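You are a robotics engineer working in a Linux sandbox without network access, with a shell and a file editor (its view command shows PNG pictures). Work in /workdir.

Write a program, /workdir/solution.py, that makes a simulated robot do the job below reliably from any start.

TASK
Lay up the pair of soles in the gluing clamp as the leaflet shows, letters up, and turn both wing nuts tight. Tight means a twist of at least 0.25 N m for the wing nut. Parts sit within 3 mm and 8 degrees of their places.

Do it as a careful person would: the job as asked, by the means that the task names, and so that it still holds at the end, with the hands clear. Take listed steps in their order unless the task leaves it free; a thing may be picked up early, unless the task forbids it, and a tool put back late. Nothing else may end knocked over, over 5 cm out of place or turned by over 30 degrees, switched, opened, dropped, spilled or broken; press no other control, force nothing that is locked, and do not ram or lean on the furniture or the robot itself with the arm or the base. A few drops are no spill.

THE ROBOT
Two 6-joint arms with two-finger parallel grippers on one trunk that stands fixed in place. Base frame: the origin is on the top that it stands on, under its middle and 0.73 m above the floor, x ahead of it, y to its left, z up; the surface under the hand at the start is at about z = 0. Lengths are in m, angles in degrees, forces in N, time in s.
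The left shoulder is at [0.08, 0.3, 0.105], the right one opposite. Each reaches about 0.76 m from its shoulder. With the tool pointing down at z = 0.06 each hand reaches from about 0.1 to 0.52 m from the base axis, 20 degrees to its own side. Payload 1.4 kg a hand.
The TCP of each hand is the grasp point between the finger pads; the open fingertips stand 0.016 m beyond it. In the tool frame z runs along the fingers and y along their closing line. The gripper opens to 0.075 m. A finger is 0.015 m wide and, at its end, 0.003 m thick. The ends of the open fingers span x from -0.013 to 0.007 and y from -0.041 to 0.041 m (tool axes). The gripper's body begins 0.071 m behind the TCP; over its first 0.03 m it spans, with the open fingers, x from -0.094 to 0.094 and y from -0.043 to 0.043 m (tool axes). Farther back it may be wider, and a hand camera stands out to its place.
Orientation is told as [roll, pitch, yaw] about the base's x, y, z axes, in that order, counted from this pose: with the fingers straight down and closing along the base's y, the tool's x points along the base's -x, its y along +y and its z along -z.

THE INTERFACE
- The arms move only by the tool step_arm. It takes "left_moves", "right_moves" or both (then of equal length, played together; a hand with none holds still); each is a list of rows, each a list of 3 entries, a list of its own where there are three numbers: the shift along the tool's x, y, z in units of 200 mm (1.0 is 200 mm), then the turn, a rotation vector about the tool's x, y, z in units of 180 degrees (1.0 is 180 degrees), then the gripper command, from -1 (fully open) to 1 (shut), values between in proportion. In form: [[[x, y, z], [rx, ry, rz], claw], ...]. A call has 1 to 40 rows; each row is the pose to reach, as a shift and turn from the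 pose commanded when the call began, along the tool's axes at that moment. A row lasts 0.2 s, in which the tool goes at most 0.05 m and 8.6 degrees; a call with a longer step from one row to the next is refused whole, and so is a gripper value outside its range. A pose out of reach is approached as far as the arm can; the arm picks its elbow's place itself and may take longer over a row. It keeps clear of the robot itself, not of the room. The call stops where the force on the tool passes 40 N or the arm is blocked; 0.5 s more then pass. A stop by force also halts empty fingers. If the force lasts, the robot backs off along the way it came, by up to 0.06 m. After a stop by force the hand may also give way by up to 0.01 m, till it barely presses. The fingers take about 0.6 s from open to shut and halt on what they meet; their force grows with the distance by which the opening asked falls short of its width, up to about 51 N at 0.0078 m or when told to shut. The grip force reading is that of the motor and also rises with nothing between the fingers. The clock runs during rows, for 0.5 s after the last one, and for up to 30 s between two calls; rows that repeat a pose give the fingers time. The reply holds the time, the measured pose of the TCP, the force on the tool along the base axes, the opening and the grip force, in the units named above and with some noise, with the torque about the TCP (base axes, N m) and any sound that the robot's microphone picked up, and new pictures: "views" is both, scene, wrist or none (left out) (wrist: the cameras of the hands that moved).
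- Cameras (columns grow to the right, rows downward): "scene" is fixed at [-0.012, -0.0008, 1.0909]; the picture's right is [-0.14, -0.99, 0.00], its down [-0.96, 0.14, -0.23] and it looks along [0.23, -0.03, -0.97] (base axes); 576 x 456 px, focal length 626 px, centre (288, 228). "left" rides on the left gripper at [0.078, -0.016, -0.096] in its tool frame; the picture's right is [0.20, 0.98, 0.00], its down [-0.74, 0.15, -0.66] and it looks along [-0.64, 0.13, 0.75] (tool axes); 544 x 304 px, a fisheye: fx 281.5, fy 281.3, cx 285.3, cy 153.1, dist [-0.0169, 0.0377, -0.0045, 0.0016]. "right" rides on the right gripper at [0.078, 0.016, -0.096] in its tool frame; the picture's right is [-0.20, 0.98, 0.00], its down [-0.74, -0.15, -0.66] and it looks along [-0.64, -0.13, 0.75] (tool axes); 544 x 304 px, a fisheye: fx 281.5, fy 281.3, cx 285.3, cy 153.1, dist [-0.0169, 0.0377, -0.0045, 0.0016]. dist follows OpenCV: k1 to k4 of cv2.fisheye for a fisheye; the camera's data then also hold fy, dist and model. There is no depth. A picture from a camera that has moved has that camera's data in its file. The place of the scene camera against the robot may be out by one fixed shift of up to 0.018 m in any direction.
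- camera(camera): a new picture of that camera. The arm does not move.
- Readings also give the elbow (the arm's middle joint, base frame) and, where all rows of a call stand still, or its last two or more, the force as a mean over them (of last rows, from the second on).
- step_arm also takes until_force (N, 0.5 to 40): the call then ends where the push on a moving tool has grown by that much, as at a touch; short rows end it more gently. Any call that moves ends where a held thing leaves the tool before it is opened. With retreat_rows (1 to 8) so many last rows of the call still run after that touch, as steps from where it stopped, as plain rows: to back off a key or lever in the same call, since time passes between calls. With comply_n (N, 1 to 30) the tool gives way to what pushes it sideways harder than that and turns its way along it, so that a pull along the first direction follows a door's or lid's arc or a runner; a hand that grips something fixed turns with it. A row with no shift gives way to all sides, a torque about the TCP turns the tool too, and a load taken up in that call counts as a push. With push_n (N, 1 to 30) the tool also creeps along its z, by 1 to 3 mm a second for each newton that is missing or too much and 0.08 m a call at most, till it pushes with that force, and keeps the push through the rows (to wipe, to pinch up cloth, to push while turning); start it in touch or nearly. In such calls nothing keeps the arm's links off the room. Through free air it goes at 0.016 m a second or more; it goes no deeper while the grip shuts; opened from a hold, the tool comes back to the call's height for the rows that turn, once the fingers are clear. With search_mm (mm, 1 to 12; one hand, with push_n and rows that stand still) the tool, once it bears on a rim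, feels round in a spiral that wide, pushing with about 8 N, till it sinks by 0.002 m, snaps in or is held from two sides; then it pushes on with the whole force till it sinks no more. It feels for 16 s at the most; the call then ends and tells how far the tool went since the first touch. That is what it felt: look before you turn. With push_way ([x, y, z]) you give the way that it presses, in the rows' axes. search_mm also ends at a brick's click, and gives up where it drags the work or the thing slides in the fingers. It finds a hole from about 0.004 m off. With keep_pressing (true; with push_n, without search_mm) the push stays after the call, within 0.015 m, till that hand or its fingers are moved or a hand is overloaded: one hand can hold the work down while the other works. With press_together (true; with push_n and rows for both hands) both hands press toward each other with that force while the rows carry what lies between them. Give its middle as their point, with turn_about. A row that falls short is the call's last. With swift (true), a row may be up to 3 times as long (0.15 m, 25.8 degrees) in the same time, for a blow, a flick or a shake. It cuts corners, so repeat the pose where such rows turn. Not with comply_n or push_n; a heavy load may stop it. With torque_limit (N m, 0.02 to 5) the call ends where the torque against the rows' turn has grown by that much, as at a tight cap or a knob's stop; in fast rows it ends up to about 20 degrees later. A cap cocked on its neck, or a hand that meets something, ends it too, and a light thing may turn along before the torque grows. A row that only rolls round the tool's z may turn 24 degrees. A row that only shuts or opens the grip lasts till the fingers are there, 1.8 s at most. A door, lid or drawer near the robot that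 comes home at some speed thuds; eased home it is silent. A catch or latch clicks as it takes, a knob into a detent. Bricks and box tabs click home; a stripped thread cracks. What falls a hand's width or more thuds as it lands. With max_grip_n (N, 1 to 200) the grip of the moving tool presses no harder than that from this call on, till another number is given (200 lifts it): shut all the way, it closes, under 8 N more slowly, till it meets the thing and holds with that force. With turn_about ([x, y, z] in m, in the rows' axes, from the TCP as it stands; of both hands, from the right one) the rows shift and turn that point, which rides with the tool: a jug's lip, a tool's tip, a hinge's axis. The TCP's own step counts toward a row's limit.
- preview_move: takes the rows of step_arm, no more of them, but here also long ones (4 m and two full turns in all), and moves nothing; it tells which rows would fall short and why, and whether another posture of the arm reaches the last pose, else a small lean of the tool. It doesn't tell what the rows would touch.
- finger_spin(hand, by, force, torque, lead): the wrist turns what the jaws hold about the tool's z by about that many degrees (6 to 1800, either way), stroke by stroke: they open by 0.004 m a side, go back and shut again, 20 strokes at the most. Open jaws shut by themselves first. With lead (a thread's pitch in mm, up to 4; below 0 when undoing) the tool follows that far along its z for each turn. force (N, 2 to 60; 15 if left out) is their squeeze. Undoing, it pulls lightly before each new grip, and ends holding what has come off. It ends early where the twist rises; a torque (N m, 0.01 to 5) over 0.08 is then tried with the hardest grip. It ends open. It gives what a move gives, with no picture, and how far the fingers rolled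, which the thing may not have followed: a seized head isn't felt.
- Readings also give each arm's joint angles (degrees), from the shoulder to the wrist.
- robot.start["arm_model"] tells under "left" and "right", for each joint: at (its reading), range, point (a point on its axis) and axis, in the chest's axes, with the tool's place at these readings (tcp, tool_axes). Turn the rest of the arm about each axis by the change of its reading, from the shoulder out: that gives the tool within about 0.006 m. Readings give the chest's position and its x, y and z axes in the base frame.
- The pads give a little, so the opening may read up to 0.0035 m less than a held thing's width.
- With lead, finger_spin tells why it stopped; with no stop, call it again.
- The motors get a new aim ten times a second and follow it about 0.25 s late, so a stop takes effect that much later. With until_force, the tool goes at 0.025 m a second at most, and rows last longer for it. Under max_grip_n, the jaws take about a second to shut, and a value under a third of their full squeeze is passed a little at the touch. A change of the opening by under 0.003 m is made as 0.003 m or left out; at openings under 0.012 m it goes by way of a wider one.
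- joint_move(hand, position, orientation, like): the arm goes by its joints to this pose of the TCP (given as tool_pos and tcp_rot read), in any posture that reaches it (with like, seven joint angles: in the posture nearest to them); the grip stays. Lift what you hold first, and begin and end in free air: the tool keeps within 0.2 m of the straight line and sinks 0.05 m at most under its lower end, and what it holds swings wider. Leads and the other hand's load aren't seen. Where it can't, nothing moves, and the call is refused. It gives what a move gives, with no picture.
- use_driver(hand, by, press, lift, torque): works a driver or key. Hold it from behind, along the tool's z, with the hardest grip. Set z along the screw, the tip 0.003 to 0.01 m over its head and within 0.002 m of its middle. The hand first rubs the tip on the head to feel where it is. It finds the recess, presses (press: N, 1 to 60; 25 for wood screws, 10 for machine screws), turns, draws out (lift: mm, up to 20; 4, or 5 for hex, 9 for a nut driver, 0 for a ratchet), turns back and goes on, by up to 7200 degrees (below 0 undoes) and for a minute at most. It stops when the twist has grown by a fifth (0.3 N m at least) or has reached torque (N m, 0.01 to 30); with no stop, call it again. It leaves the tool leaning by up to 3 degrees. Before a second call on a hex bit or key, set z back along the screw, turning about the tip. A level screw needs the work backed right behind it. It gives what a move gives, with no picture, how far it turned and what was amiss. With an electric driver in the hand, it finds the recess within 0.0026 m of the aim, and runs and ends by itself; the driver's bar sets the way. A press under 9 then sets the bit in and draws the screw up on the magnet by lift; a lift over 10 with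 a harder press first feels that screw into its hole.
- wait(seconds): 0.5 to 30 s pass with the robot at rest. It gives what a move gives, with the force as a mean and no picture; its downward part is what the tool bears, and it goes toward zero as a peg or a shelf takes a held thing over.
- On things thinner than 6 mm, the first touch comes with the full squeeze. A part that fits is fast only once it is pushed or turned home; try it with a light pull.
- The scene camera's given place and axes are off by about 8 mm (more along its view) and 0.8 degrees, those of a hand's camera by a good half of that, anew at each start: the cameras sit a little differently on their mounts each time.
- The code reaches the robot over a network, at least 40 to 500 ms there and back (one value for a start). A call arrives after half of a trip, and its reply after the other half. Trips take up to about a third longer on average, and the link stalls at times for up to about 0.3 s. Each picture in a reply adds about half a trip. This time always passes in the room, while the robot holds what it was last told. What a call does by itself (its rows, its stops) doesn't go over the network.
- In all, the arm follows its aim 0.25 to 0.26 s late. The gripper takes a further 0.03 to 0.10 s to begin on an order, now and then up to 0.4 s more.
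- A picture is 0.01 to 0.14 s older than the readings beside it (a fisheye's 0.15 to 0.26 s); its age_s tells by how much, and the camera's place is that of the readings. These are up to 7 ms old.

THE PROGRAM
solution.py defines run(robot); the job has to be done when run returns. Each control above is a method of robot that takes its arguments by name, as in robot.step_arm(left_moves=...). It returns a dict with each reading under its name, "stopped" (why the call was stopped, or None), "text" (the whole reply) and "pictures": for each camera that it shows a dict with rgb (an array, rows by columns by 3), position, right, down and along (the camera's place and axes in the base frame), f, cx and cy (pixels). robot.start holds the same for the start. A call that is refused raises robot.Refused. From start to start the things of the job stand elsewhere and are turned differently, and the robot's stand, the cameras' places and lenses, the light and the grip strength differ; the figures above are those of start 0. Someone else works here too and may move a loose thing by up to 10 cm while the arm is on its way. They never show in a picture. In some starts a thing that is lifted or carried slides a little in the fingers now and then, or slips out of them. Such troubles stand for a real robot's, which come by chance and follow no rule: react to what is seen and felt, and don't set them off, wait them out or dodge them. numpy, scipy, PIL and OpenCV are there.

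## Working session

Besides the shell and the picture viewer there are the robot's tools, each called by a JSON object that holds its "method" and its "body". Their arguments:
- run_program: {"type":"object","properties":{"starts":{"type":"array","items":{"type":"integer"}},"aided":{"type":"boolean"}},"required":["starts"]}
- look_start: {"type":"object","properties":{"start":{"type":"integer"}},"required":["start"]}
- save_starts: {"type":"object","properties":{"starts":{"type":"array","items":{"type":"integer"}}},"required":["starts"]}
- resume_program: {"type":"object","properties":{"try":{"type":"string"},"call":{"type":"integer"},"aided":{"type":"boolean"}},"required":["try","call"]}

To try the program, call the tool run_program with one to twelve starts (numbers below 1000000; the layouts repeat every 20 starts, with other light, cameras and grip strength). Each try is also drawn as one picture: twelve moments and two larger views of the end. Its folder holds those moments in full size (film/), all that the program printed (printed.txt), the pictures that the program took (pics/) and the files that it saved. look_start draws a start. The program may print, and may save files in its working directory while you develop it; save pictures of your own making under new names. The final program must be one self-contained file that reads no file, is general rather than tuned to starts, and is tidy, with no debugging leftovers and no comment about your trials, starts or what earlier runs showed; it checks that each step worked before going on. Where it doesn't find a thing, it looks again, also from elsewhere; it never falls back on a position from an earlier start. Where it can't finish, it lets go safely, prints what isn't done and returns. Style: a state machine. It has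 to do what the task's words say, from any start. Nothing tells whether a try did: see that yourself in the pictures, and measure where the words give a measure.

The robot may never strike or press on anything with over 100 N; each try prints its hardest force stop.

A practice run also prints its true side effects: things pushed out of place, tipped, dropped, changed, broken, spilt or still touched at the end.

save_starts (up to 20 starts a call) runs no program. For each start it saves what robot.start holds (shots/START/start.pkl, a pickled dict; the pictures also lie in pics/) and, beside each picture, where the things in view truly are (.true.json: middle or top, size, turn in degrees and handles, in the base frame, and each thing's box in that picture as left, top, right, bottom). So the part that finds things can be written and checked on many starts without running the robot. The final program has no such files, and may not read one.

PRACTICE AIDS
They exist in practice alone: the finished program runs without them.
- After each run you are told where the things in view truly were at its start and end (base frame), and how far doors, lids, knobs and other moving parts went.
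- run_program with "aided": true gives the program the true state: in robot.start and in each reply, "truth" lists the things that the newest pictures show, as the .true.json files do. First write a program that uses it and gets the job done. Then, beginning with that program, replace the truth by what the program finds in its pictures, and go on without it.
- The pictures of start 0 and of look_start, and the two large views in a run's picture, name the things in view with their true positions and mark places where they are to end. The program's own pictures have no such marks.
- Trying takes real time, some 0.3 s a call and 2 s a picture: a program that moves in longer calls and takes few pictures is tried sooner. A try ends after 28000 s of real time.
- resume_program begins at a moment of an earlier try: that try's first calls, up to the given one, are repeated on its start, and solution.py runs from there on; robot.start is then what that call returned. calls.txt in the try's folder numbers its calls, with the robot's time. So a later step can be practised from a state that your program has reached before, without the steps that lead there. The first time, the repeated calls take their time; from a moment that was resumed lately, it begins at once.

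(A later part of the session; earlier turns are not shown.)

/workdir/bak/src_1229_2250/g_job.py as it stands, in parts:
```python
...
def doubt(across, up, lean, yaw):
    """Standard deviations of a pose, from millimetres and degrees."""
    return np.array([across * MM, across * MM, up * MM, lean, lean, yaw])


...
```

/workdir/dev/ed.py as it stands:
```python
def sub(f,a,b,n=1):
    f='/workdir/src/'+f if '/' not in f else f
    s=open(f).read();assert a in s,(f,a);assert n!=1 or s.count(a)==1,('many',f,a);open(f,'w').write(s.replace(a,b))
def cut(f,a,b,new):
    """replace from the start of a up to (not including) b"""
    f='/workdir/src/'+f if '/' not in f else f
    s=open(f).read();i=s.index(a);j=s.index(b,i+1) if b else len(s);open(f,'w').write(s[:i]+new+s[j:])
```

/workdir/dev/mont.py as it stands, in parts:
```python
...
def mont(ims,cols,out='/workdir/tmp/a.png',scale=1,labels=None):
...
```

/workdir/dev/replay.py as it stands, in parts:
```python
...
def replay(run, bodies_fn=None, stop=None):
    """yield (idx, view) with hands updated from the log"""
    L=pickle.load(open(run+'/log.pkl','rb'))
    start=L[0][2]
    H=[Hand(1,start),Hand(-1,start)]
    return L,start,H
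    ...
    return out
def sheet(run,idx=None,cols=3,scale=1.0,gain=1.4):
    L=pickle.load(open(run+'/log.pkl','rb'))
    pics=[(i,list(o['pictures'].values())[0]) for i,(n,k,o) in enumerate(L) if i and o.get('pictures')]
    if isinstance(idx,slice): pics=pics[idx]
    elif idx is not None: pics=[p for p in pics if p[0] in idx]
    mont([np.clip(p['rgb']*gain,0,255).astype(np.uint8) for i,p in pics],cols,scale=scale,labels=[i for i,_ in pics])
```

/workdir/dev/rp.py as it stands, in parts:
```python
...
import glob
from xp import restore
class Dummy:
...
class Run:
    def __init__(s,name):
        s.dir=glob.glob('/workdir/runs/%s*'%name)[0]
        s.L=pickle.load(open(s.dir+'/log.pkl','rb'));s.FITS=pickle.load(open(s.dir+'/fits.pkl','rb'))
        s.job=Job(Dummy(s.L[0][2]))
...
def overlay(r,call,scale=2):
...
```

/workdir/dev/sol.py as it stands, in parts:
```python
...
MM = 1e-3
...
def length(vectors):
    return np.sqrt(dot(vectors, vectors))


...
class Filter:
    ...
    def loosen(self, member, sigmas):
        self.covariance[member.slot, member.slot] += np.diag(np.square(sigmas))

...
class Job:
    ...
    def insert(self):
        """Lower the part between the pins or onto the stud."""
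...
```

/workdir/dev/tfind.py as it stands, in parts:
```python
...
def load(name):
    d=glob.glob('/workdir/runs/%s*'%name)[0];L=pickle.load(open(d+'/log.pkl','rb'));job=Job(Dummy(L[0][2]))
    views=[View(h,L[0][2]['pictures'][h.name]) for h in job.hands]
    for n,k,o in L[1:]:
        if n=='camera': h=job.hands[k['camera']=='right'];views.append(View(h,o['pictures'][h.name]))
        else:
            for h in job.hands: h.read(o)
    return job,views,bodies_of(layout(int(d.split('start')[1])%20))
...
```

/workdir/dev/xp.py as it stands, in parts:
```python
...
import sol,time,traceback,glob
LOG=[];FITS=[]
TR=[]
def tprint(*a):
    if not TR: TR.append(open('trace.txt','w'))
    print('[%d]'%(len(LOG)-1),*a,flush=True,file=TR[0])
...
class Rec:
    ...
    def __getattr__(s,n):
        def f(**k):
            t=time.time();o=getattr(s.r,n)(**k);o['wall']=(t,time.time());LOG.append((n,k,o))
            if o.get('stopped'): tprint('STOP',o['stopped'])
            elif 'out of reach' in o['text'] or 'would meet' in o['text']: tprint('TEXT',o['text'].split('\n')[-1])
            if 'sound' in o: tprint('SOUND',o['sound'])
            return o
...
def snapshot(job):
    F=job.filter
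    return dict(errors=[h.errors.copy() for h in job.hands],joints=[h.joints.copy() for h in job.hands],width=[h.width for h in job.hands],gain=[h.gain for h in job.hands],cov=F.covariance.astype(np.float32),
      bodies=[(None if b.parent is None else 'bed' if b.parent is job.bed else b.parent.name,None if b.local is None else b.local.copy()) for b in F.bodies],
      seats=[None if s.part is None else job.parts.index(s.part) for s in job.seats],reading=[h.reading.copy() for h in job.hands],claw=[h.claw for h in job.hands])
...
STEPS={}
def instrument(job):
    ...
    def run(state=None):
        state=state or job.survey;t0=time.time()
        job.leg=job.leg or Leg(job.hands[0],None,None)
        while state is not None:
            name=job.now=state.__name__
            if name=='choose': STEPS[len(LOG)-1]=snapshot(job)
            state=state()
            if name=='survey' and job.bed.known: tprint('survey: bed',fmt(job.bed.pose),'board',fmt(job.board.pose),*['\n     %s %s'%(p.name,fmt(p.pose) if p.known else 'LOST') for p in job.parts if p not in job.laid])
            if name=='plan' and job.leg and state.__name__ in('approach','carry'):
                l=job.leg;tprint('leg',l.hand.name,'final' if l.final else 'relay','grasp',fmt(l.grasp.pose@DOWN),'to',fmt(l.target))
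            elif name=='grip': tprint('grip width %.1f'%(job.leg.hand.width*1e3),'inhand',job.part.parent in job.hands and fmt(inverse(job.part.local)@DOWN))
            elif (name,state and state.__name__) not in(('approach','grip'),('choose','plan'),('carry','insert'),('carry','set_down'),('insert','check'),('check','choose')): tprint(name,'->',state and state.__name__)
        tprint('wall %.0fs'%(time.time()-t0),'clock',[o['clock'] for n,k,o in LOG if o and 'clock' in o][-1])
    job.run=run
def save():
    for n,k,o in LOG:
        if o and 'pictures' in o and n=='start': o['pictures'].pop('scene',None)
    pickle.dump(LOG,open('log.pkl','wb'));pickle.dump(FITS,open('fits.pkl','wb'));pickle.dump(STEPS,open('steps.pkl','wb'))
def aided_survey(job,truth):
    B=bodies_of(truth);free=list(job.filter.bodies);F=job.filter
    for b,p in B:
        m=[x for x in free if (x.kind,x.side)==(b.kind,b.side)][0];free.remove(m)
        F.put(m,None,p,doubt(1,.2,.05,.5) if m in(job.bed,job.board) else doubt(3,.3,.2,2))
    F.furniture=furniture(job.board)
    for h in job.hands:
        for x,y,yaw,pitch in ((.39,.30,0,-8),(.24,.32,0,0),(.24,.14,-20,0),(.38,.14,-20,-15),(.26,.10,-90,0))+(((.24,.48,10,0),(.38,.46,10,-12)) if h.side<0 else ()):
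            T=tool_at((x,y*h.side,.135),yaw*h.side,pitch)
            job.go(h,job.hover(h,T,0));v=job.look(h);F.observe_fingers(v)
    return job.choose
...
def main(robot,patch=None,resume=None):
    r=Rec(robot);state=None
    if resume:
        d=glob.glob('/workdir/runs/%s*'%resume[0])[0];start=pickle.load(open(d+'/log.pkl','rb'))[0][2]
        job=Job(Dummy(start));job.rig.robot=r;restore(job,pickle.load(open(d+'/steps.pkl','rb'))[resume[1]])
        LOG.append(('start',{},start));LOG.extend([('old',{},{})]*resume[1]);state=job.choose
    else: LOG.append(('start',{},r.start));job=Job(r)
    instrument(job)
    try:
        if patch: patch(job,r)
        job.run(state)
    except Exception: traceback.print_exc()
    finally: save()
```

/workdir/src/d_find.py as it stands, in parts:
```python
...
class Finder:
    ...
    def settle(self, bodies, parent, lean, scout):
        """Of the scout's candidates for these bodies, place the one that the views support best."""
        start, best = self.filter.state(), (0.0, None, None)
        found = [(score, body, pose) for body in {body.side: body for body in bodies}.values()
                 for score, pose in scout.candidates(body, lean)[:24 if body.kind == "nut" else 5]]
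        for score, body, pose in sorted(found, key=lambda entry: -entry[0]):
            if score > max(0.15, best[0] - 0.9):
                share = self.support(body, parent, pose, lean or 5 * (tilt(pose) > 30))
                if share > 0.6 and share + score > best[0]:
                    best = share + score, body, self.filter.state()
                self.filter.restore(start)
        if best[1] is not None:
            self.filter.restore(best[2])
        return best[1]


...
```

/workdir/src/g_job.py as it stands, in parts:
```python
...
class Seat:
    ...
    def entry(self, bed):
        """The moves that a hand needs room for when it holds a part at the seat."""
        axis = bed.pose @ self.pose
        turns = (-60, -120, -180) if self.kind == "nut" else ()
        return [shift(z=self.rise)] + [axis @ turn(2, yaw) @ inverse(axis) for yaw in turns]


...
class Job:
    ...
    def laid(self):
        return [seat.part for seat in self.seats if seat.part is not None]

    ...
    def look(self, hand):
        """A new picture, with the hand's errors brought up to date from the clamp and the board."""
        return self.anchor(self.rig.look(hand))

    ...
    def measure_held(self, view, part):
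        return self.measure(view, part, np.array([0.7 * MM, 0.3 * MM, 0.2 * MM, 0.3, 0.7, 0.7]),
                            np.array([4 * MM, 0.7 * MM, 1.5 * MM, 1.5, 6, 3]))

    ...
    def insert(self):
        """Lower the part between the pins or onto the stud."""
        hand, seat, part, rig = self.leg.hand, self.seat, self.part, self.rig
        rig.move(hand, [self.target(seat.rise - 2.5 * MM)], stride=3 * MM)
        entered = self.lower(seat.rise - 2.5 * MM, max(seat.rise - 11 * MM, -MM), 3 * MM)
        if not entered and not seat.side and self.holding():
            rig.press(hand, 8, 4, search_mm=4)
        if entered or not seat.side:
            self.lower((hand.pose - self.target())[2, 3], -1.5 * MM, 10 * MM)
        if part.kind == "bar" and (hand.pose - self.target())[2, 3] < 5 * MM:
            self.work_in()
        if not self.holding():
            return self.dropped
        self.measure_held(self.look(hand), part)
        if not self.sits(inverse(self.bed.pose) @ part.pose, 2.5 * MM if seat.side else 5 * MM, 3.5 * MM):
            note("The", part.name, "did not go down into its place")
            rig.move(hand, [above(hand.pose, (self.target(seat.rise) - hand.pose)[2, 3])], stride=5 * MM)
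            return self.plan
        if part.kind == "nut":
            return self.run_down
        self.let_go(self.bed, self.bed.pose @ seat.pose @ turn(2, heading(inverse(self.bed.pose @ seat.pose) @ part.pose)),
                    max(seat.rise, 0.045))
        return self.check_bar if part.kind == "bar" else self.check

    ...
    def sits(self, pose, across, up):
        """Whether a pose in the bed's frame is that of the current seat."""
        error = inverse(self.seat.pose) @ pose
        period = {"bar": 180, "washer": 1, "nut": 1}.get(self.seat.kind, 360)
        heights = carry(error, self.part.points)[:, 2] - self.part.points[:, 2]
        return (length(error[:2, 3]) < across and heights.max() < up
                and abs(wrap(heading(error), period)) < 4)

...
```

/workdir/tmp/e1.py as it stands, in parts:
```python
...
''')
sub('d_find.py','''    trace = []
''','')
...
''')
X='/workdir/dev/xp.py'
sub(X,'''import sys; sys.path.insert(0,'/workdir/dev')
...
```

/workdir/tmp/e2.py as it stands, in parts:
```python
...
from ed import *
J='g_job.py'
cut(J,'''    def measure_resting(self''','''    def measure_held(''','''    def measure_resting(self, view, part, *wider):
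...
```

{"method": "resume_program", "body": {"try": "020_start4", "call": 406}}

```text
start 4: the program ran to its end; ended at 1588 s after 328 calls; force stops 1, the hardest at 45 N; side effects: none; picture: runs/022_start4/film.png
truly, at the start (base frame, m): steel clamp bed middle [0.293, -0.116, 0.049], turned -90.0 degrees; black left outsole middle [0.291, 0.058, 0.021], turned -3.0 degrees; white left midsole middle [0.291, -0.292, 0.022], turned 2.0 degrees; pink left footbed middle [0.291, 0.156, 0.021], turned -2.0 degrees; left wooden pressure pad middle [0.452, 0.212, 0.019], turned 90.0 degrees; black right outsole middle [0.291, -0.485, 0.021], turned 3.0 degrees; white right midsole middle [0.291, 0.257, 0.022], turned -2.0 degrees; pink right footbed middle [0.291, -0.387, 0.021], turned 2.0 degrees; right wooden pressure pad middle [0.48, -0.447, 0.019], turned 136.0 degrees; red clamp bar middle [0.48, -0.011, 0.015], turned -90.0 degrees; white nylon washer middle [0.416, -0.294, 0.014], turned -126.0 degrees; red clamp bar middle [0.48, -0.221, 0.015], turned -90.0 degrees; white nylon washer middle [0.419, -0.1, 0.014], turned 26.0 degrees; wing nut middle [0.431, 0.004, 0.022], turned -90.0 degrees; wing nut middle [0.431, -0.236, 0.022], turned -90.0 degrees; teal work board middle [0.343, -0.116, 0.009], turned -90.0 degrees
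truly, at the end (base frame, m): steel clamp bed middle [0.293, -0.115, 0.049], turned -90.0 degrees; black left outsole middle [0.293, -0.065, 0.022], turned -1.0 degrees; white left midsole middle [0.294, -0.064, 0.031], turned 0.0 degrees; pink left footbed middle [0.293, -0.063, 0.04], turned 1.0 degrees; left wooden pressure pad middle [0.295, -0.063, 0.052], turned -1.0 degrees; black right outsole middle [0.292, -0.165, 0.022], turned 1.0 degrees; white right midsole middle [0.293, -0.166, 0.031], turned 1.0 degrees; pink right footbed middle [0.292, -0.166, 0.04], turned 0.0 degrees; right wooden pressure pad middle [0.292, -0.166, 0.052], turned 0.0 degrees; red clamp bar middle [0.48, -0.011, 0.015], turned -90.0 degrees; white nylon washer middle [0.416, -0.294, 0.014], turned -126.0 degrees; red clamp bar middle [0.335, -0.115, 0.064], turned 89.0 degrees; white nylon washer middle [0.309, -0.18, 0.071], turned -124.0 degrees; wing nut middle [0.431, 0.004, 0.022], turned -90.0 degrees; wing nut middle [0.431, -0.236, 0.022], turned -90.0 degrees; teal work board middle [0.343, -0.116, 0.009], turned -90.0 degrees
[417] The clamp is not where it was
[451] The washer slipped out of the fingers
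[479] The clamp is not where it was
[515] The clamp is not where it was
[551] The clamp is not where it was
[587] The clamp is not where it was
[623] The clamp is not where it was
[659] The clamp is not where it was
[695] The clamp is not where it was
[730] The washer slipped out of the fingers
[734] Not done: toe washer, heel washer, toe nut, heel nut
```

```bash
cd /workdir; head -70 runs/022_start4/trace.txt | cut -c1-170; grep -n "STOP" runs/022_start4/trace.txt | cut -c1-250; grep -n -i "stop\|force" runs/022_start4/calls.txt | grep -v "max_grip" | head -10 | cut -c1-250
```

```text
[406] ## Step: toe washer
[406] leg right final grasp (-0.0 0.0 18.0 | yaw 0.0 tilt 0.0) to (335.2 -122.6 67.9 | yaw 88.7 tilt 0.1)
[407] TEXT stops so far: 1, the hardest at 45 N
[408]  fit bed q0.98 n126 d5.5mm 0.4deg
[408]  fit washer q0.84 n55 d7.1mm 0.2deg (417.4 -106.9 9.8 | yaw 25.8 tilt 0.1)
[410]  fit bed q0.61 n121 d3.7mm 0.5deg
[410]  fit washer q0.73 n66 d1.5mm 0.4deg (417.7 -106.2 9.3 | yaw 26.1 tilt 0.2)
[415]  fit washer q0.88 n40 d2.6mm 0.5deg (420.0 -107.2 27.1 | yaw 26.1 tilt 0.9)
[415] grip width 19.4 inhand (-3.2 -0.3 18.8 | yaw 0.1 tilt 0.5)
[417]  fit bed q0.35 n456 d0.0mm 0.0deg
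[417]  fit bed q0.36 n456 d0.0mm 0.0deg
[417] ## The clamp is not where it was
[417] carry -> survey
[438] STOP stopped in row 12 (right hand): the held thing left the tool; the commanded pose is now the measured one
[451] survey: bed (292.9 -120.8 10.3 | yaw -2.1 tilt 0.1) board (342.3 -123.2 -0.1 | yaw -1.7 tilt 0.0) 
     washer (416.0 -294.0 10.0 | yaw -126.0 tilt 0.0) 
     washer (386.6 -117.4 127.8 | yaw 19.8 tilt 14.6) 
     nut (431.0 4.0 10.0 | yaw -90.0 tilt 0.0) 
     nut (431.0 -236.0 10.0 | yaw -90.0 tilt 0.0)
[451] survey -> plan
[451] leg right final grasp (-3.2 -0.3 18.8 | yaw 0.1 tilt 0.5) to (335.0 -122.4 68.2 | yaw 87.9 tilt 0.1)
[451] carry -> dropped
[451] ## The washer slipped out of the fingers
[453] dropped -> search
[456]  fit bed q0.64 n282 d2.2mm 0.2deg
[458]  fit bed q0.45 n455 d0.0mm 0.0deg
[458]    cand washer q0.87 (406.6 -297.6 17.9 | yaw -150.7 tilt 0.1)
[458] search -> plan
[458] leg right final grasp (-0.0 -0.0 18.0 | yaw 60.0 tilt 0.0) to (335.2 -122.2 68.2 | yaw 87.8 tilt 0.1)
[461]  fit bed q0.57 n186 d3.2mm 0.5deg
[461]  fit washer q0.49 n51 d5.9mm 1.1deg (412.0 -297.8 17.8 | yaw -151.8 tilt 0.1)
[461]  fit washer q0.47 n51 d6.0mm 1.3deg (412.1 -297.8 17.8 | yaw -152.0 tilt 0.1)
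[463]  fit bed q0.73 n166 d1.3mm 0.2deg
[463]  fit washer q0.35 n57 d0.0mm 0.0deg (411.8 -297.8 17.7 | yaw -151.9 tilt 0.1)
[463]  fit washer q0.35 n57 d0.0mm 0.0deg (411.8 -297.8 17.7 | yaw -151.9 tilt 0.1)
[463] grip width 32.0 inhand False
[466]  fit bed q0.78 n172 d2.6mm 0.4deg
[468]  fit bed q0.40 n505 d0.0mm 0.0deg
[468]    cand washer q0.97 (394.6 -476.7 9.9 | yaw 64.1 tilt 0.0)
[468] search -> plan
[468] leg right final grasp (-0.0 0.0 18.0 | yaw 0.0 tilt 0.0) to (334.9 -122.5 68.2 | yaw 88.0 tilt 0.2)
[470]  fit bed q0.56 n319 d4.3mm 0.4deg
[470]  fit washer q0.87 n61 d1.6mm 0.9deg (392.6 -477.9 9.7 | yaw 65.0 tilt 0.0)
[472]  fit bed q0.64 n128 d2.5mm 0.2deg
[472]  fit washer q0.91 n65 d0.7mm 0.0deg (392.9 -478.2 9.5 | yaw 65.0 tilt 0.1)
[477]  fit washer q0.73 n44 d0.4mm 1.3deg (392.7 -478.5 27.6 | yaw 64.9 tilt 1.2)
[477] grip width 19.6 inhand (0.4 -0.2 17.8 | yaw 0.1 tilt 1.4)
[479]  fit bed q0.41 n453 d0.0mm 0.0deg
[479]  fit bed q0.41 n458 d0.0mm 0.0deg
[479] ## The clamp is not where it was
[479] carry -> survey
[513] survey: bed (292.0 -120.5 10.3 | yaw -2.0 tilt 0.1) board (341.5 -123.9 -0.0 | yaw -1.8 tilt 0.0) 
     washer (416.0 -294.0 10.0 | yaw -126.0 tilt 0.0) 
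     washer (394.0 -94.3 129.4 | yaw 38.5 tilt 14.6) 
     nut (431.0 4.0 10.0 | yaw -90.0 tilt 0.0) 
     nut (431.0 -236.0 10.0 | yaw -90.0 tilt 0.0)
[513] survey -> plan
[513] leg right final grasp (0.4 -0.2 17.9 | yaw 0.1 tilt 1.4) to (334.1 -122.0 68.2 | yaw 88.0 tilt 0.1)
[515]  fit bed q0.40 n443 d0.0mm 0.0deg
[515]  fit bed q0.42 n447 d0.0mm 0.0deg
[515] ## The clamp is not where it was
[515] carry -> survey
[549] survey: bed (292.7 -121.0 10.3 | yaw -2.0 tilt 0.1) board (342.2 -125.1 -0.0 | yaw -1.8 tilt 0.0) 
     washer (416.0 -294.0 10.0 | yaw -126.0 tilt 0.0) 
     washer (375.4 -123.0 126.7 | yaw 13.6 tilt 16.3) 
     nut (431.0 4.0 10.0 | yaw -90.0 tilt 0.0) 
     nut (431.0 -236.0 10.0 | yaw -90.0 tilt 0.0)
[549] survey -> plan
[549] leg right final grasp (0.4 -0.2 17.9 | yaw 0.1 tilt 1.4) to (334.9 -122.5 68.2 | yaw 88.0 tilt 0.1)
[551]  fit bed q0.38 n436 d0.0mm 0.0deg
14:[438] STOP stopped in row 12 (right hand): the held thing left the tool; the commanded pose is now the measured one
118:[696] STOP stopped in row 8 (right hand): the held thing left the tool; the commanded pose is now the measured one
```

View /workdir/runs/022_start4/film.png

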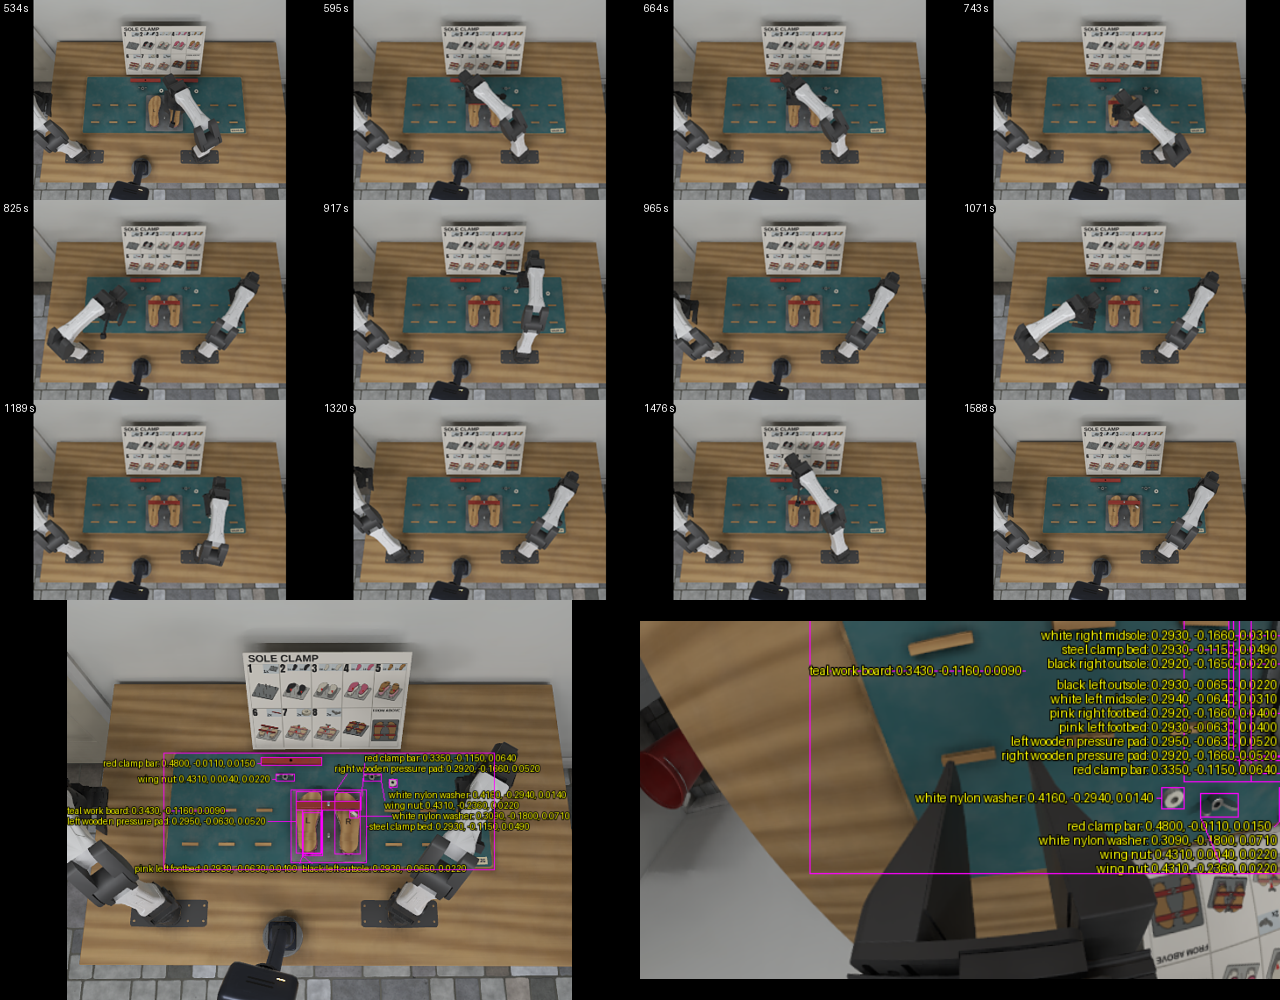

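```bash
cd /workdir && export OMP_NUM_THREADS=1 OPENBLAS_NUM_THREADS=1 && cat > tmp/t.py <<'EOF'
import sys; sys.path.insert(0,'/workdir/dev')
from rp import *
r=Run('022')
ims=[overlay(r,c,1.2) for c in (417,479,515,410)]
mont(ims,2)
EOF
python3 tmp/t.py; grep -n "stopped\|45 N" runs/022_start4/calls.txt | head -5 | cut -c1-200; sed -n 1,3p runs/022_start4/calls.txt | cut -c1-200
```

```text
1 1.9 s step_arm
2 2.4 s camera
3 5.7 s step_arm
```

View /workdir/tmp/a.png

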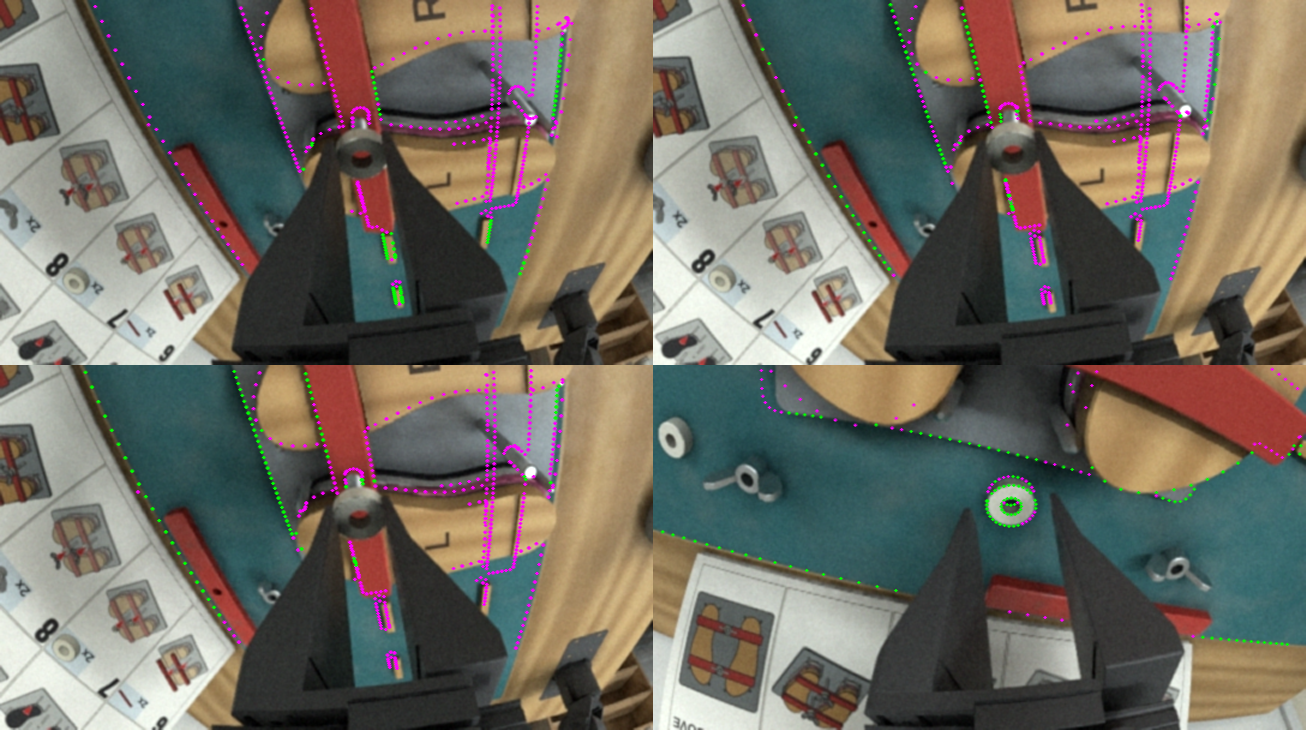

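```bash
cd /workdir && cat > tmp/e3.py <<'EOF'
import sys; sys.path.insert(0,'/workdir/dev')
from ed import *
X='/workdir/dev/xp.py'
sub(X,'LOG=[];FITS=[]','''class Stream:
    def __init__(s,name): s.name,s.n,s.f=name,0,None
    def append(s,x):
        s.f=s.f or open(s.name,'wb');pickle.dump(x,s.f);s.f.flush();s.n+=1
    def extend(s,xs): [s.append(x) for x in xs]
    def __len__(s): return s.n
def unstream(name):
    out=[]
    with open(name,'rb') as f:
        try:
            while 1: out.append(pickle.load(f))
        except (EOFError,pickle.UnpicklingError): pass
    return out[0] if len(out)==1 and isinstance(out[0],list) else out
LOG=Stream('log.pkl');FITS=Stream('fits.pkl');CLOCK=[0]''')
sub(X,'''LOG.append((n,k,o))
''','''LOG.append((n,k,o));CLOCK[0]=o.get('clock',CLOCK[0])
''')
sub(X,'''[o['clock'] for n,k,o in LOG if o and 'clock' in o][-1])''','''CLOCK[0],'cpu %.0f'%time.process_time())''')
cut(X,'def save():','def aided_survey','''def save(): pickle.dump(STEPS,open('steps.pkl','wb'))
''')
sub(X,'''start=pickle.load(open(d+'/log.pkl','rb'))[0][2]''','''start=unstream(d+'/log.pkl')[0][2]''')
sub(X,'''if name=='choose': STEPS[len(LOG)-1]=snapshot(job)''','''if name=='choose': STEPS[len(LOG)-1]=snapshot(job);tprint('t=%.0f wall %.0f'%(CLOCK[0],time.time()-t0))''')
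sub('/workdir/dev/rp.py','''s.L=pickle.load(open(s.dir+'/log.pkl','rb'));s.FITS=pickle.load(open(s.dir+'/fits.pkl','rb'))''','''s.L=unstream(s.dir+'/log.pkl');s.FITS=unstream(s.dir+'/fits.pkl')''')
sub('/workdir/dev/rp.py','from xp import restore','from xp import restore,unstream')
sub('/workdir/dev/replay.py','''def sheet(run,idx=None,cols=3,scale=1.0,gain=1.4):
    L=pickle.load(open(run+'/log.pkl','rb'))''','''def sheet(L,idx=None,cols=3,scale=1.0,gain=1.4):''')
sub('d_find.py','''        for score, body, pose in sorted(found, key=lambda entry: -entry[0]):
            if score > max(0.15, best[0] - 0.9):
''','''        twins = [twin.pose for twin in self.filter.bodies if twin.known and twin.kind == bodies[0].kind]
        for score, body, pose in sorted(found, key=lambda entry: -entry[0]):
            if score > max(0.15, best[0] - 0.9) and all(length((pose - twin)[:2, 3]) > 18 * MM for twin in twins):
''')
sub('g_job.py','''        self.measure_held(self.look(hand), part)
        if not self.sits(''','''        for other in self.laid[-4:]:
            self.filter.loosen(other, doubt(0.6, 0.3, 0.1, 0.4))
        self.measure_held(self.look(hand), part)
        if not self.sits(''')
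EOF
python3 tmp/e3.py && python3 dev/build.py && cat > solution.py <<'EOF'
import os; os.environ['OMP_NUM_THREADS']=os.environ['OPENBLAS_NUM_THREADS']='1'
import sys; sys.path.insert(0,'/workdir/dev')
from xp import *
def run(robot): main(robot)
EOF
python3 -c "import solution"; df -h /workdir | tail -1; du -sh runs
```

```text
/dev/vda        252G  2.4G   79G   3% /
709M	runs
```

{"method": "run_program", "body": {"starts": [42,43,45,46,47,48]}}

```text
start 42: the program ran to its end; ended at 533 s after 316 calls; force stops 1, the hardest at 47 N; side effects: none; picture: runs/023_start42/film.png
truly, at the start (base frame, m): steel clamp bed middle [0.293, -0.116, 0.049], turned -90.0 degrees; black left outsole middle [0.291, 0.058, 0.021], turned -3.0 degrees; white left midsole middle [0.291, -0.292, 0.022], turned 2.0 degrees; pink left footbed middle [0.291, 0.156, 0.021], turned -2.0 degrees; left wooden pressure pad middle [0.452, 0.212, 0.019], turned 90.0 degrees; black right outsole middle [0.291, -0.485, 0.021], turned 3.0 degrees; white right midsole middle [0.291, 0.257, 0.022], turned -2.0 degrees; pink right footbed middle [0.291, -0.387, 0.021], turned 2.0 degrees; right wooden pressure pad middle [0.479, -0.507, 0.019], turned 161.0 degrees; red clamp bar middle [0.48, -0.011, 0.015], turned -90.0 degrees; white nylon washer middle [0.431, -0.081, 0.014], turned -90.0 degrees; red clamp bar middle [0.48, -0.221, 0.015], turned -90.0 degrees; white nylon washer middle [0.431, -0.151, 0.014], turned -90.0 degrees; wing nut middle [0.41, 0.069, 0.019], turned 78.0 degrees; wing nut middle [0.431, -0.236, 0.022], turned -90.0 degrees; teal work board middle [0.343, -0.116, 0.009], turned -90.0 degrees
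truly, at the end (base frame, m): steel clamp bed middle [0.293, -0.116, 0.049], turned -90.0 degrees; black left outsole middle [0.293, -0.064, 0.022], turned 1.0 degrees; white left midsole middle [0.292, -0.064, 0.031], turned 1.0 degrees; pink left footbed middle [0.294, -0.065, 0.04], turned 1.0 degrees; left wooden pressure pad middle [0.293, -0.064, 0.052], turned 0.0 degrees; black right outsole middle [0.292, -0.168, 0.022], turned 0.0 degrees; white right midsole middle [0.293, -0.168, 0.031], turned 0.0 degrees; pink right footbed middle [0.293, -0.167, 0.04], turned 0.0 degrees; right wooden pressure pad middle [0.294, -0.168, 0.052], turned 1.0 degrees; red clamp bar middle [0.426, 0.008, 0.02], turned -123.0 degrees; white nylon washer middle [0.431, -0.081, 0.014], turned -90.0 degrees; red clamp bar middle [0.335, -0.117, 0.063], turned -90.0 degrees; white nylon washer middle [0.431, -0.151, 0.014], turned -90.0 degrees; wing nut middle [0.41, 0.071, 0.018], turned 78.0 degrees; wing nut middle [0.431, -0.236, 0.022], turned -90.0 degrees; teal work board middle [0.343, -0.116, 0.009], turned -90.0 degrees
[316] Not done: heel bar, toe washer, heel washer, toe nut, heel nut

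start 43: the program ran to its end; ended at 877 s after 519 calls; force stops 0; side effects: none; picture: runs/023_start43/film.png
truly, at the start (base frame, m): steel clamp bed middle [0.243, -0.066, 0.049], turned -90.0 degrees; black left outsole middle [0.241, 0.108, 0.021], turned -3.0 degrees; white left midsole middle [0.241, -0.242, 0.022], turned 2.0 degrees; pink left footbed middle [0.241, 0.206, 0.021], turned -2.0 degrees; left wooden pressure pad middle [0.416, 0.287, 0.019], turned 143.0 degrees; black right outsole middle [0.241, -0.435, 0.021], turned 3.0 degrees; white right midsole middle [0.241, 0.307, 0.022], turned -2.0 degrees; pink right footbed middle [0.241, -0.337, 0.021], turned 2.0 degrees; right wooden pressure pad middle [0.414, -0.393, 0.019], turned -45.0 degrees; red clamp bar middle [0.43, 0.039, 0.015], turned -90.0 degrees; white nylon washer middle [0.381, -0.031, 0.014], turned -90.0 degrees; red clamp bar middle [0.43, -0.171, 0.015], turned -90.0 degrees; white nylon washer middle [0.381, -0.101, 0.014], turned -90.0 degrees; wing nut middle [0.352, 0.145, 0.019], turned 70.0 degrees; wing nut middle [0.365, -0.156, 0.019], turned 113.0 degrees; clamp leaflet middle [0.56, -0.08, 0.133], turned -90.0 degrees
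truly, at the end (base frame, m): steel clamp bed middle [0.243, -0.066, 0.049], turned -90.0 degrees; black left outsole middle [0.242, -0.014, 0.022], turned 1.0 degrees; white left midsole middle [0.242, -0.014, 0.031], turned 1.0 degrees; pink left footbed middle [0.244, -0.014, 0.04], turned 0.0 degrees; left wooden pressure pad middle [0.243, -0.014, 0.052], turned 0.0 degrees; black right outsole middle [0.242, -0.119, 0.022], turned -1.0 degrees; white right midsole middle [0.243, -0.118, 0.031], turned 0.0 degrees; pink right footbed middle [0.243, -0.118, 0.04], turned -1.0 degrees; right wooden pressure pad middle [0.243, -0.118, 0.052], turned 0.0 degrees; red clamp bar middle [0.284, -0.065, 0.063], turned -90.0 degrees; white nylon washer middle [0.201, -0.066, 0.072], turned 45.0 degrees; red clamp bar middle [0.201, -0.067, 0.063], turned -90.0 degrees; white nylon washer middle [0.284, -0.065, 0.072], turned -143.0 degrees; wing nut middle [0.351, 0.143, 0.018], turned 70.0 degrees; wing nut middle [0.333, -0.201, 0.017], turned 32.0 degrees; teal work board middle [0.293, -0.066, 0.009], turned -90.0 degrees
[519] Not done: toe nut, heel nut

start 45: the program ran to its end; ended at 1584 s after 800 calls; force stops 0; side effects: none; picture: runs/023_start45/film.png
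truly, at the start (base frame, m): steel clamp bed middle [0.293, -0.116, 0.049], turned -90.0 degrees; black left outsole middle [0.291, 0.058, 0.021], turned -3.0 degrees; white left midsole middle [0.291, -0.292, 0.022], turned 2.0 degrees; pink left footbed middle [0.291, 0.156, 0.021], turned -2.0 degrees; left wooden pressure pad middle [0.475, 0.233, 0.019], turned 27.0 degrees; black right outsole middle [0.291, -0.485, 0.021], turned 3.0 degrees; white right midsole middle [0.291, 0.257, 0.022], turned -2.0 degrees; pink right footbed middle [0.291, -0.387, 0.021], turned 2.0 degrees; right wooden pressure pad middle [0.487, -0.453, 0.019], turned -167.0 degrees; red clamp bar middle [0.48, -0.011, 0.015], turned -90.0 degrees; white nylon washer middle [0.415, -0.327, 0.014], turned -47.0 degrees; red clamp bar middle [0.48, -0.221, 0.015], turned -90.0 degrees; white nylon washer middle [0.419, 0.099, 0.014], turned -97.0 degrees; wing nut middle [0.431, 0.004, 0.022], turned -90.0 degrees; wing nut middle [0.412, -0.276, 0.019], turned 147.0 degrees; teal work board middle [0.343, -0.116, 0.009], turned -90.0 degrees
truly, at the end (base frame, m): steel clamp bed middle [0.293, -0.116, 0.049], turned -90.0 degrees; black left outsole middle [0.294, -0.065, 0.022], turned 1.0 degrees; white left midsole middle [0.293, -0.064, 0.031], turned 1.0 degrees; pink left footbed middle [0.293, -0.065, 0.04], turned 1.0 degrees; left wooden pressure pad middle [0.294, -0.065, 0.052], turned 1.0 degrees; black right outsole middle [0.292, -0.167, 0.022], turned 0.0 degrees; white right midsole middle [0.293, -0.167, 0.031], turned 0.0 degrees; pink right footbed middle [0.293, -0.167, 0.04], turned 0.0 degrees; right wooden pressure pad middle [0.293, -0.166, 0.052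], turned 0.0 degrees; red clamp bar middle [0.335, -0.115, 0.062], turned -90.0 degrees; white nylon washer middle [0.335, -0.116, 0.071], turned -41.0 degrees; red clamp bar middle [0.251, -0.115, 0.063], turned -90.0 degrees; white nylon washer middle [0.251, -0.115, 0.072], turned 13.0 degrees; wing nut middle [0.335, -0.116, 0.087], turned 24.0 degrees; wing nut middle [0.387, -0.298, 0.018], turned -31.0 degrees; teal work board middle [0.343, -0.116, 0.009], turned -90.0 degrees
[72] The right outsole slipped out of the fingers
[352] The bar did not go down into its place
[364] The bar did not go down into its place
[378] The bar did not go down into its place
[390] The bar did not go down into its place
[800] Not done: heel nut

start 46: the program ran to its end; ended at 1605 s after 716 calls; force stops 0; side effects: none; picture: runs/023_start46/film.png
truly, at the start (base frame, m): steel clamp bed middle [0.243, -0.066, 0.049], turned -90.0 degrees; black left outsole middle [0.241, 0.108, 0.021], turned -3.0 degrees; white left midsole middle [0.241, -0.242, 0.022], turned 2.0 degrees; pink left footbed middle [0.241, 0.206, 0.021], turned -2.0 degrees; left wooden pressure pad middle [0.415, 0.291, 0.019], turned -110.0 degrees; black right outsole middle [0.241, -0.435, 0.021], turned 3.0 degrees; white right midsole middle [0.241, 0.307, 0.022], turned -2.0 degrees; pink right footbed middle [0.241, -0.337, 0.021], turned 2.0 degrees; right wooden pressure pad middle [0.389, -0.426, 0.019], turned -90.0 degrees; red clamp bar middle [0.43, 0.039, 0.015], turned -90.0 degrees; white nylon washer middle [0.374, 0.124, 0.014], turned -145.0 degrees; red clamp bar middle [0.43, -0.171, 0.015], turned -90.0 degrees; white nylon washer middle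 [0.366, -0.282, 0.014], turned 88.0 degrees; wing nut middle [0.381, 0.054, 0.022], turned -90.0 degrees; wing nut middle [0.374, -0.231, 0.019], turned 88.0 degrees; clamp leaflet middle [0.56, -0.08, 0.133], turned -90.0 degrees
truly, at the end (base frame, m): steel clamp bed middle [0.243, -0.066, 0.049], turned -90.0 degrees; black left outsole middle [0.243, -0.015, 0.022], turned 1.0 degrees; white left midsole middle [0.242, -0.014, 0.031], turned 1.0 degrees; pink left footbed middle [0.244, -0.016, 0.04], turned 1.0 degrees; left wooden pressure pad middle [0.243, -0.015, 0.052], turned 0.0 degrees; black right outsole middle [0.241, -0.118, 0.022], turned 0.0 degrees; white right midsole middle [0.242, -0.117, 0.031], turned 0.0 degrees; pink right footbed middle [0.243, -0.117, 0.039], turned 0.0 degrees; right wooden pressure pad middle [0.242, -0.117, 0.052], turned 0.0 degrees; red clamp bar middle [0.201, -0.066, 0.062], turned -90.0 degrees; red clamp bar middle [0.285, -0.066, 0.062], turned -90.0 degrees; white nylon washer middle [0.201, -0.066, 0.071], turned 162.0 degrees; wing nut middle [0.285, -0.067, 0.087], turned 156.0 degrees; wing nut middle [0.201, -0.066, 0.087], turned 48.0 degrees; teal work board middle [0.293, -0.066, 0.009], turned -90.0 degrees
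[278] The bar did not go down into its place
[318] The bar did not go down into its place
[612] The fingers did not close well on the nut
[716] The soles are laid up and both wing nuts are tight

start 47: the program ran to its end; ended at 563 s after 332 calls; force stops 0; side effects: none; picture: runs/023_start47/film.png
truly, at the start (base frame, m): steel clamp bed middle [0.293, -0.116, 0.049], turned -90.0 degrees; black left outsole middle [0.291, 0.058, 0.021], turned -3.0 degrees; white left midsole middle [0.291, -0.292, 0.022], turned 2.0 degrees; pink left footbed middle [0.291, 0.156, 0.021], turned -2.0 degrees; left wooden pressure pad middle [0.469, 0.253, 0.019], turned 112.0 degrees; black right outsole middle [0.291, -0.485, 0.021], turned 3.0 degrees; white right midsole middle [0.291, 0.257, 0.022], turned -2.0 degrees; pink right footbed middle [0.291, -0.387, 0.021], turned 2.0 degrees; right wooden pressure pad middle [0.47, -0.487, 0.019], turned 105.0 degrees; red clamp bar middle [0.48, -0.011, 0.015], turned -90.0 degrees; white nylon washer middle [0.422, -0.038, 0.014], turned -74.0 degrees; red clamp bar middle [0.48, -0.221, 0.015], turned -90.0 degrees; white nylon washer middle [0.431, -0.151, 0.014], turned -90.0 degrees; wing nut middle [0.418, 0.053, 0.019], turned -74.0 degrees; wing nut middle [0.431, -0.236, 0.022], turned -90.0 degrees; teal work board middle [0.343, -0.116, 0.009], turned -90.0 degrees
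truly, at the end (base frame, m): steel clamp bed middle [0.293, -0.116, 0.049], turned -90.0 degrees; black left outsole middle [0.293, -0.065, 0.022], turned 1.0 degrees; white left midsole middle [0.294, -0.064, 0.031], turned 0.0 degrees; pink left footbed middle [0.293, -0.065, 0.04], turned 1.0 degrees; left wooden pressure pad middle [0.293, -0.064, 0.052], turned 0.0 degrees; black right outsole middle [0.294, -0.167, 0.022], turned -1.0 degrees; white right midsole middle [0.293, -0.167, 0.031], turned -1.0 degrees; pink right footbed middle [0.293, -0.167, 0.04], turned 0.0 degrees; right wooden pressure pad middle [0.292, -0.168, 0.052], turned -1.0 degrees; red clamp bar middle [0.481, 0.086, 0.015], turned -92.0 degrees; white nylon washer middle [0.422, -0.038, 0.014], turned -74.0 degrees; red clamp bar middle [0.334, -0.116, 0.063], turned 89.0 degrees; white nylon washer middle [0.431, -0.151, 0.014], turned -90.0 degrees; wing nut middle [0.418, 0.055, 0.018], turned -74.0 degrees; wing nut middle [0.431, -0.236, 0.022], turned -90.0 degrees; teal work board middle [0.343, -0.116, 0.009], turned -90.0 degrees
[332] Not done: heel bar, toe washer, heel washer, toe nut, heel nut

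start 48: the program ran to its end; ended at 1529 s after 808 calls; force stops 0; side effects: none; picture: runs/023_start48/film.png
truly, at the start (base frame, m): steel clamp bed middle [0.293, -0.116, 0.049], turned -90.0 degrees; black left outsole middle [0.291, 0.058, 0.021], turned -3.0 degrees; white left midsole middle [0.291, -0.292, 0.022], turned 2.0 degrees; pink left footbed middle [0.291, 0.156, 0.021], turned -2.0 degrees; left wooden pressure pad middle [0.452, 0.212, 0.019], turned 90.0 degrees; black right outsole middle [0.291, -0.485, 0.021], turned 3.0 degrees; white right midsole middle [0.291, 0.257, 0.022], turned -2.0 degrees; pink right footbed middle [0.291, -0.387, 0.021], turned 2.0 degrees; right wooden pressure pad middle [0.455, -0.466, 0.019], turned -101.0 degrees; red clamp bar middle [0.48, -0.011, 0.015], turned -90.0 degrees; white nylon washer middle [0.417, -0.049, 0.014], turned 40.0 degrees; red clamp bar middle [0.48, -0.221, 0.015], turned -90.0 degrees; white nylon washer middle [0.409, -0.115, 0.014], turned 83.0 degrees; wing nut middle [0.431, 0.004, 0.022], turned -90.0 degrees; wing nut middle [0.421, -0.281, 0.019], turned -50.0 degrees; teal work board middle [0.343, -0.116, 0.009], turned -90.0 degrees
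truly, at the end (base frame, m): steel clamp bed middle [0.293, -0.116, 0.049], turned -90.0 degrees; black left outsole middle [0.293, -0.064, 0.022], turned 1.0 degrees; white left midsole middle [0.293, -0.066, 0.031], turned 0.0 degrees; pink left footbed middle [0.294, -0.064, 0.04], turned 0.0 degrees; left wooden pressure pad middle [0.293, -0.065, 0.052], turned 0.0 degrees; black right outsole middle [0.292, -0.167, 0.022], turned 0.0 degrees; white right midsole middle [0.293, -0.168, 0.031], turned 0.0 degrees; pink right footbed middle [0.292, -0.167, 0.04], turned 0.0 degrees; right wooden pressure pad middle [0.292, -0.166, 0.052], turned 0.0 degrees; red clamp bar middle [0.251, -0.115, 0.063], turned -90.0 degrees; white nylon washer middle [0.25, -0.116, 0.072], turned 11.0 degrees; red clamp bar middle [0.335, -0.115, 0.062], turned -90.0 degrees; white nylon washer middle [0.336, -0.115, 0.071], turned 23.0 degrees; wing nut middle [0.335, -0.116, 0.087], turned -177.0 degrees; wing nut middle [0.432, -0.266, 0.017], turned 50.0 degrees; teal work board middle [0.343, -0.116, 0.009], turned -90.0 degrees
[322] The clamp was not found; looking again
[629] The fingers did not close well on the nut
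[636] No way found to carry the nut
[670] No way found to carry the nut
[704] No way found to carry the nut
[738] The clamp was not found; looking again
[772] The clamp was not found; looking again
[806] The clamp was not found; looking again
[808] Not done: heel nut
```

```bash
cd /workdir; for s in 42 43 45 46 47 48; do echo == $s; tail -n 3 runs/023_start$s/trace.txt | cut -c1-200; ls -la runs/023_start$s/*.pkl | awk '{print $5}' | tr '\n' ' '; done; cat runs/023_start42/printed.txt | tail -20 | cut -c1-200; grep -n "stroke\| more" runs/023_start46/trace.txt | cut -c1-220
```

```text
== 42
[316] ## Not done: heel bar, toe washer, heel washer, toe nut, heel nut
[316] finish -> None
[316] wall 806s clock 533.4 cpu 60
23684879 48045367 798588 == 43
[519] ## Not done: toe nut, heel nut
[519] finish -> None
[519] wall 1318s clock 876.7 cpu 127
45291654 79187637 1038096 == 45
[800] ## Not done: heel nut
[800] finish -> None
[800] wall 2782s clock 1584.2 cpu 192
61454610 113005064 1117936 == 46
[716] ## The soles are laid up and both wing nuts are tight
[716] finish -> None
[716] wall 3200s clock 1605.2 cpu 113
49132005 88596186 1197773 == 47
[332] ## Not done: heel bar, toe washer, heel washer, toe nut, heel nut
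[332] finish -> None
[332] wall 794s clock 562.6 cpu 70
26083782 52536359 798588 == 48
[808] ## Not done: heel nut
[808] finish -> None
[808] wall 2306s clock 1529.3 cpu 204
44649415 136327956 1117934 [316] Not done: heel bar, toe washer, heel washer, toe nut, heel nut
308:[427] ## stroke 0 turned -179.28 z 0.58 w 15.80 T [-0.1  -0.09  0.05] F [1.3 1.5 5.8] None
309:[433] ## stroke 1 turned -179.92 z -3.78 w 15.80 T [-0.3   0.16  0.09] F [2.9 0.7 8.3] None
310:[438] ## stroke 2 turned -179.32 z -2.95 w 15.50 T [ 0.09 -0.03  0.03] F [ 2.6  1.2 -0.4] None
312:[444] ## stroke 3 turned -179.62 z -2.62 w 15.50 T [ 0.02 -0.02  0.08] F [ 0.5  0.  -0.1] None
313:[449] ## stroke 4 turned -180.14 z -2.38 w 15.20 T [-0.74  0.29  0.03] F [5.4 6.  1.3] None
314:[455] ## stroke 5 turned -179.53 z -3.47 w 15.20 T [-0.35 -0.02  0.03] F [2.  3.4 0.1] None
316:[461] ## stroke 6 turned -179.82 z -4.03 w 15.20 T [-0.16  0.25  0.1 ] F [ 4.8  4.6 -0.6] None
317:[466] ## stroke 7 turned -180.35 z -4.58 w 15.20 T [-0.6   0.29  0.06] F [4.5 4.9 0. ] None
318:[472] ## stroke 8 turned -179.75 z -5.05 w 15.20 T [-0.53  0.26  0.09] F [3.2 3.4 0.9] None
320:[479] ## stroke 9 turned -179.72 z -5.93 w 15.20 T [-0.36 -0.02  0.04] F [-2.5  1.3  0.4] None
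321:[484] ## stroke 10 turned -179.45 z -6.34 w 15.20 T [-0.43  0.05  0.08] F [2.2 4.8 0. ] None
322:[490] ## stroke 11 turned -179.76 z -7.15 w 15.20 T [-0.51  0.24  0.08] F [4.4 4.2 0.7] None
325:[496] ## stroke 12 turned -82.49 z -7.39 w 15.20 T [ 0.18 -0.38 -0.12] F [-3.2 -3.  -0.2] stopped in row 13 (right hand): the torque grew by the amount asked; the commanded pose is now the measured one
326:[497] ##  more -84.69 [ 0.3  -0.48  0.19] [-1.1  0.2  0.1] 0.02
327:[498] ##  more -87.39 [ 0.23 -0.39  0.17] [-0.2  1.9  1.3] 0.02
328:[499] ##  more -90.19 [ 0.22 -0.37  0.18] [0.6 3.1 0.9] 0.02
329:[500] ##  more -93.39 [ 0.11 -0.41  0.31] [-3.   0.3 -0.5] 0.02
330:[501] ##  more -96.68 [-0.05  0.03  0.28] [3.  3.  0.6] 0.02
331:[502] ##  more -100.38 [-0.3  -0.15  0.27] [0.8 4.8 1.4] 0.02
446:[641] ## stroke 0 turned -178.94 z -1.60 w 15.50 T [-0.12 -0.02  0.05] F [ 0.9 -1.3  3.4] None
447:[646] ## stroke 1 turned -180.32 z -2.51 w 15.50 T [-0.59  0.18  0.06] F [3.  2.1 7.5] None
448:[651] ## stroke 2 turned -180.12 z -2.83 w 15.20 T [-0.53  0.31  0.09] F [4.8 4.2 1.6] None
450:[657] ## stroke 3 turned -179.23 z -3.09 w 15.20 T [-0.38  0.05  0.07] F [2.6 3.5 0. ] None
451:[662] ## stroke 4 turned -180.23 z -2.83 w 15.20 T [-0.02 -0.02 -0.08] F [-2.7 -1.5  0.3] None
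452:[667] ## stroke 5 turned -180.12 z -2.92 w 15.20 T [-0.52  0.16  0.03] F [3.  4.9 1.3] None
454:[673] ## stroke 6 turned -179.98 z -4.59 w 15.20 T [-0.54  0.26  0.06] F [ 3.3  4.4 -0.1] None
455:[678] ## stroke 7 turned -179.82 z -4.36 w 15.20 T [-0.42  0.32  0.09] F [ 3.1  4.4 -1. ] None
456:[683] ## stroke 8 turned -179.62 z -4.65 w 15.20 T [-0.45  0.08  0.07] F [1.5 4.  0.7] None
458:[689] ## stroke 9 turned -179.72 z -5.86 w 15.20 T [-0.28  0.02  0.04] F [ 2.7  2.3 -0.4] None
459:[694] ## stroke 10 turned -179.72 z -6.30 w 15.20 T [-0.56  0.15  0.07] F [ 2.5  4.7 -0.2] None
460:[699] ## stroke 11 turned -179.03 z -6.67 w 15.20 T [-0.23  0.    0.08] F [2.2 2.2 1.1] None
463:[705] ## stroke 12 turned -80.80 z -7.32 w 15.20 T [ 0.09 -0.08 -0.09] F [-0.4  1.7  1.1] stopped in row 12 (right hand): the torque grew by the amount asked; the commanded pose is now the measured one
464:[706] ##  more -82.60 [-0.09 -0.05  0.23] [-0.2  0.7  1.3] 0.02
465:[707] ##  more -85.40 [-0.46 -0.07  0.24] [0.2 4.6 2.1] 0.02
466:[708] ##  more -88.51 [-0.48 -0.04  0.21] [-0.1  5.4  2.3] 0.02
467:[709] ##  more -91.81 [-0.3  -0.18  0.29] [0.3 5.4 1.8] 0.02
468:[710] ##  more -95.11 [ 0.08 -0.32  0.27] [-1.5  1.8  0.7] 0.02
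469:[711] ##  more -98.41 [-0.02 -0.18  0.28] [-1.6  0.8  0.6] 0.02
```

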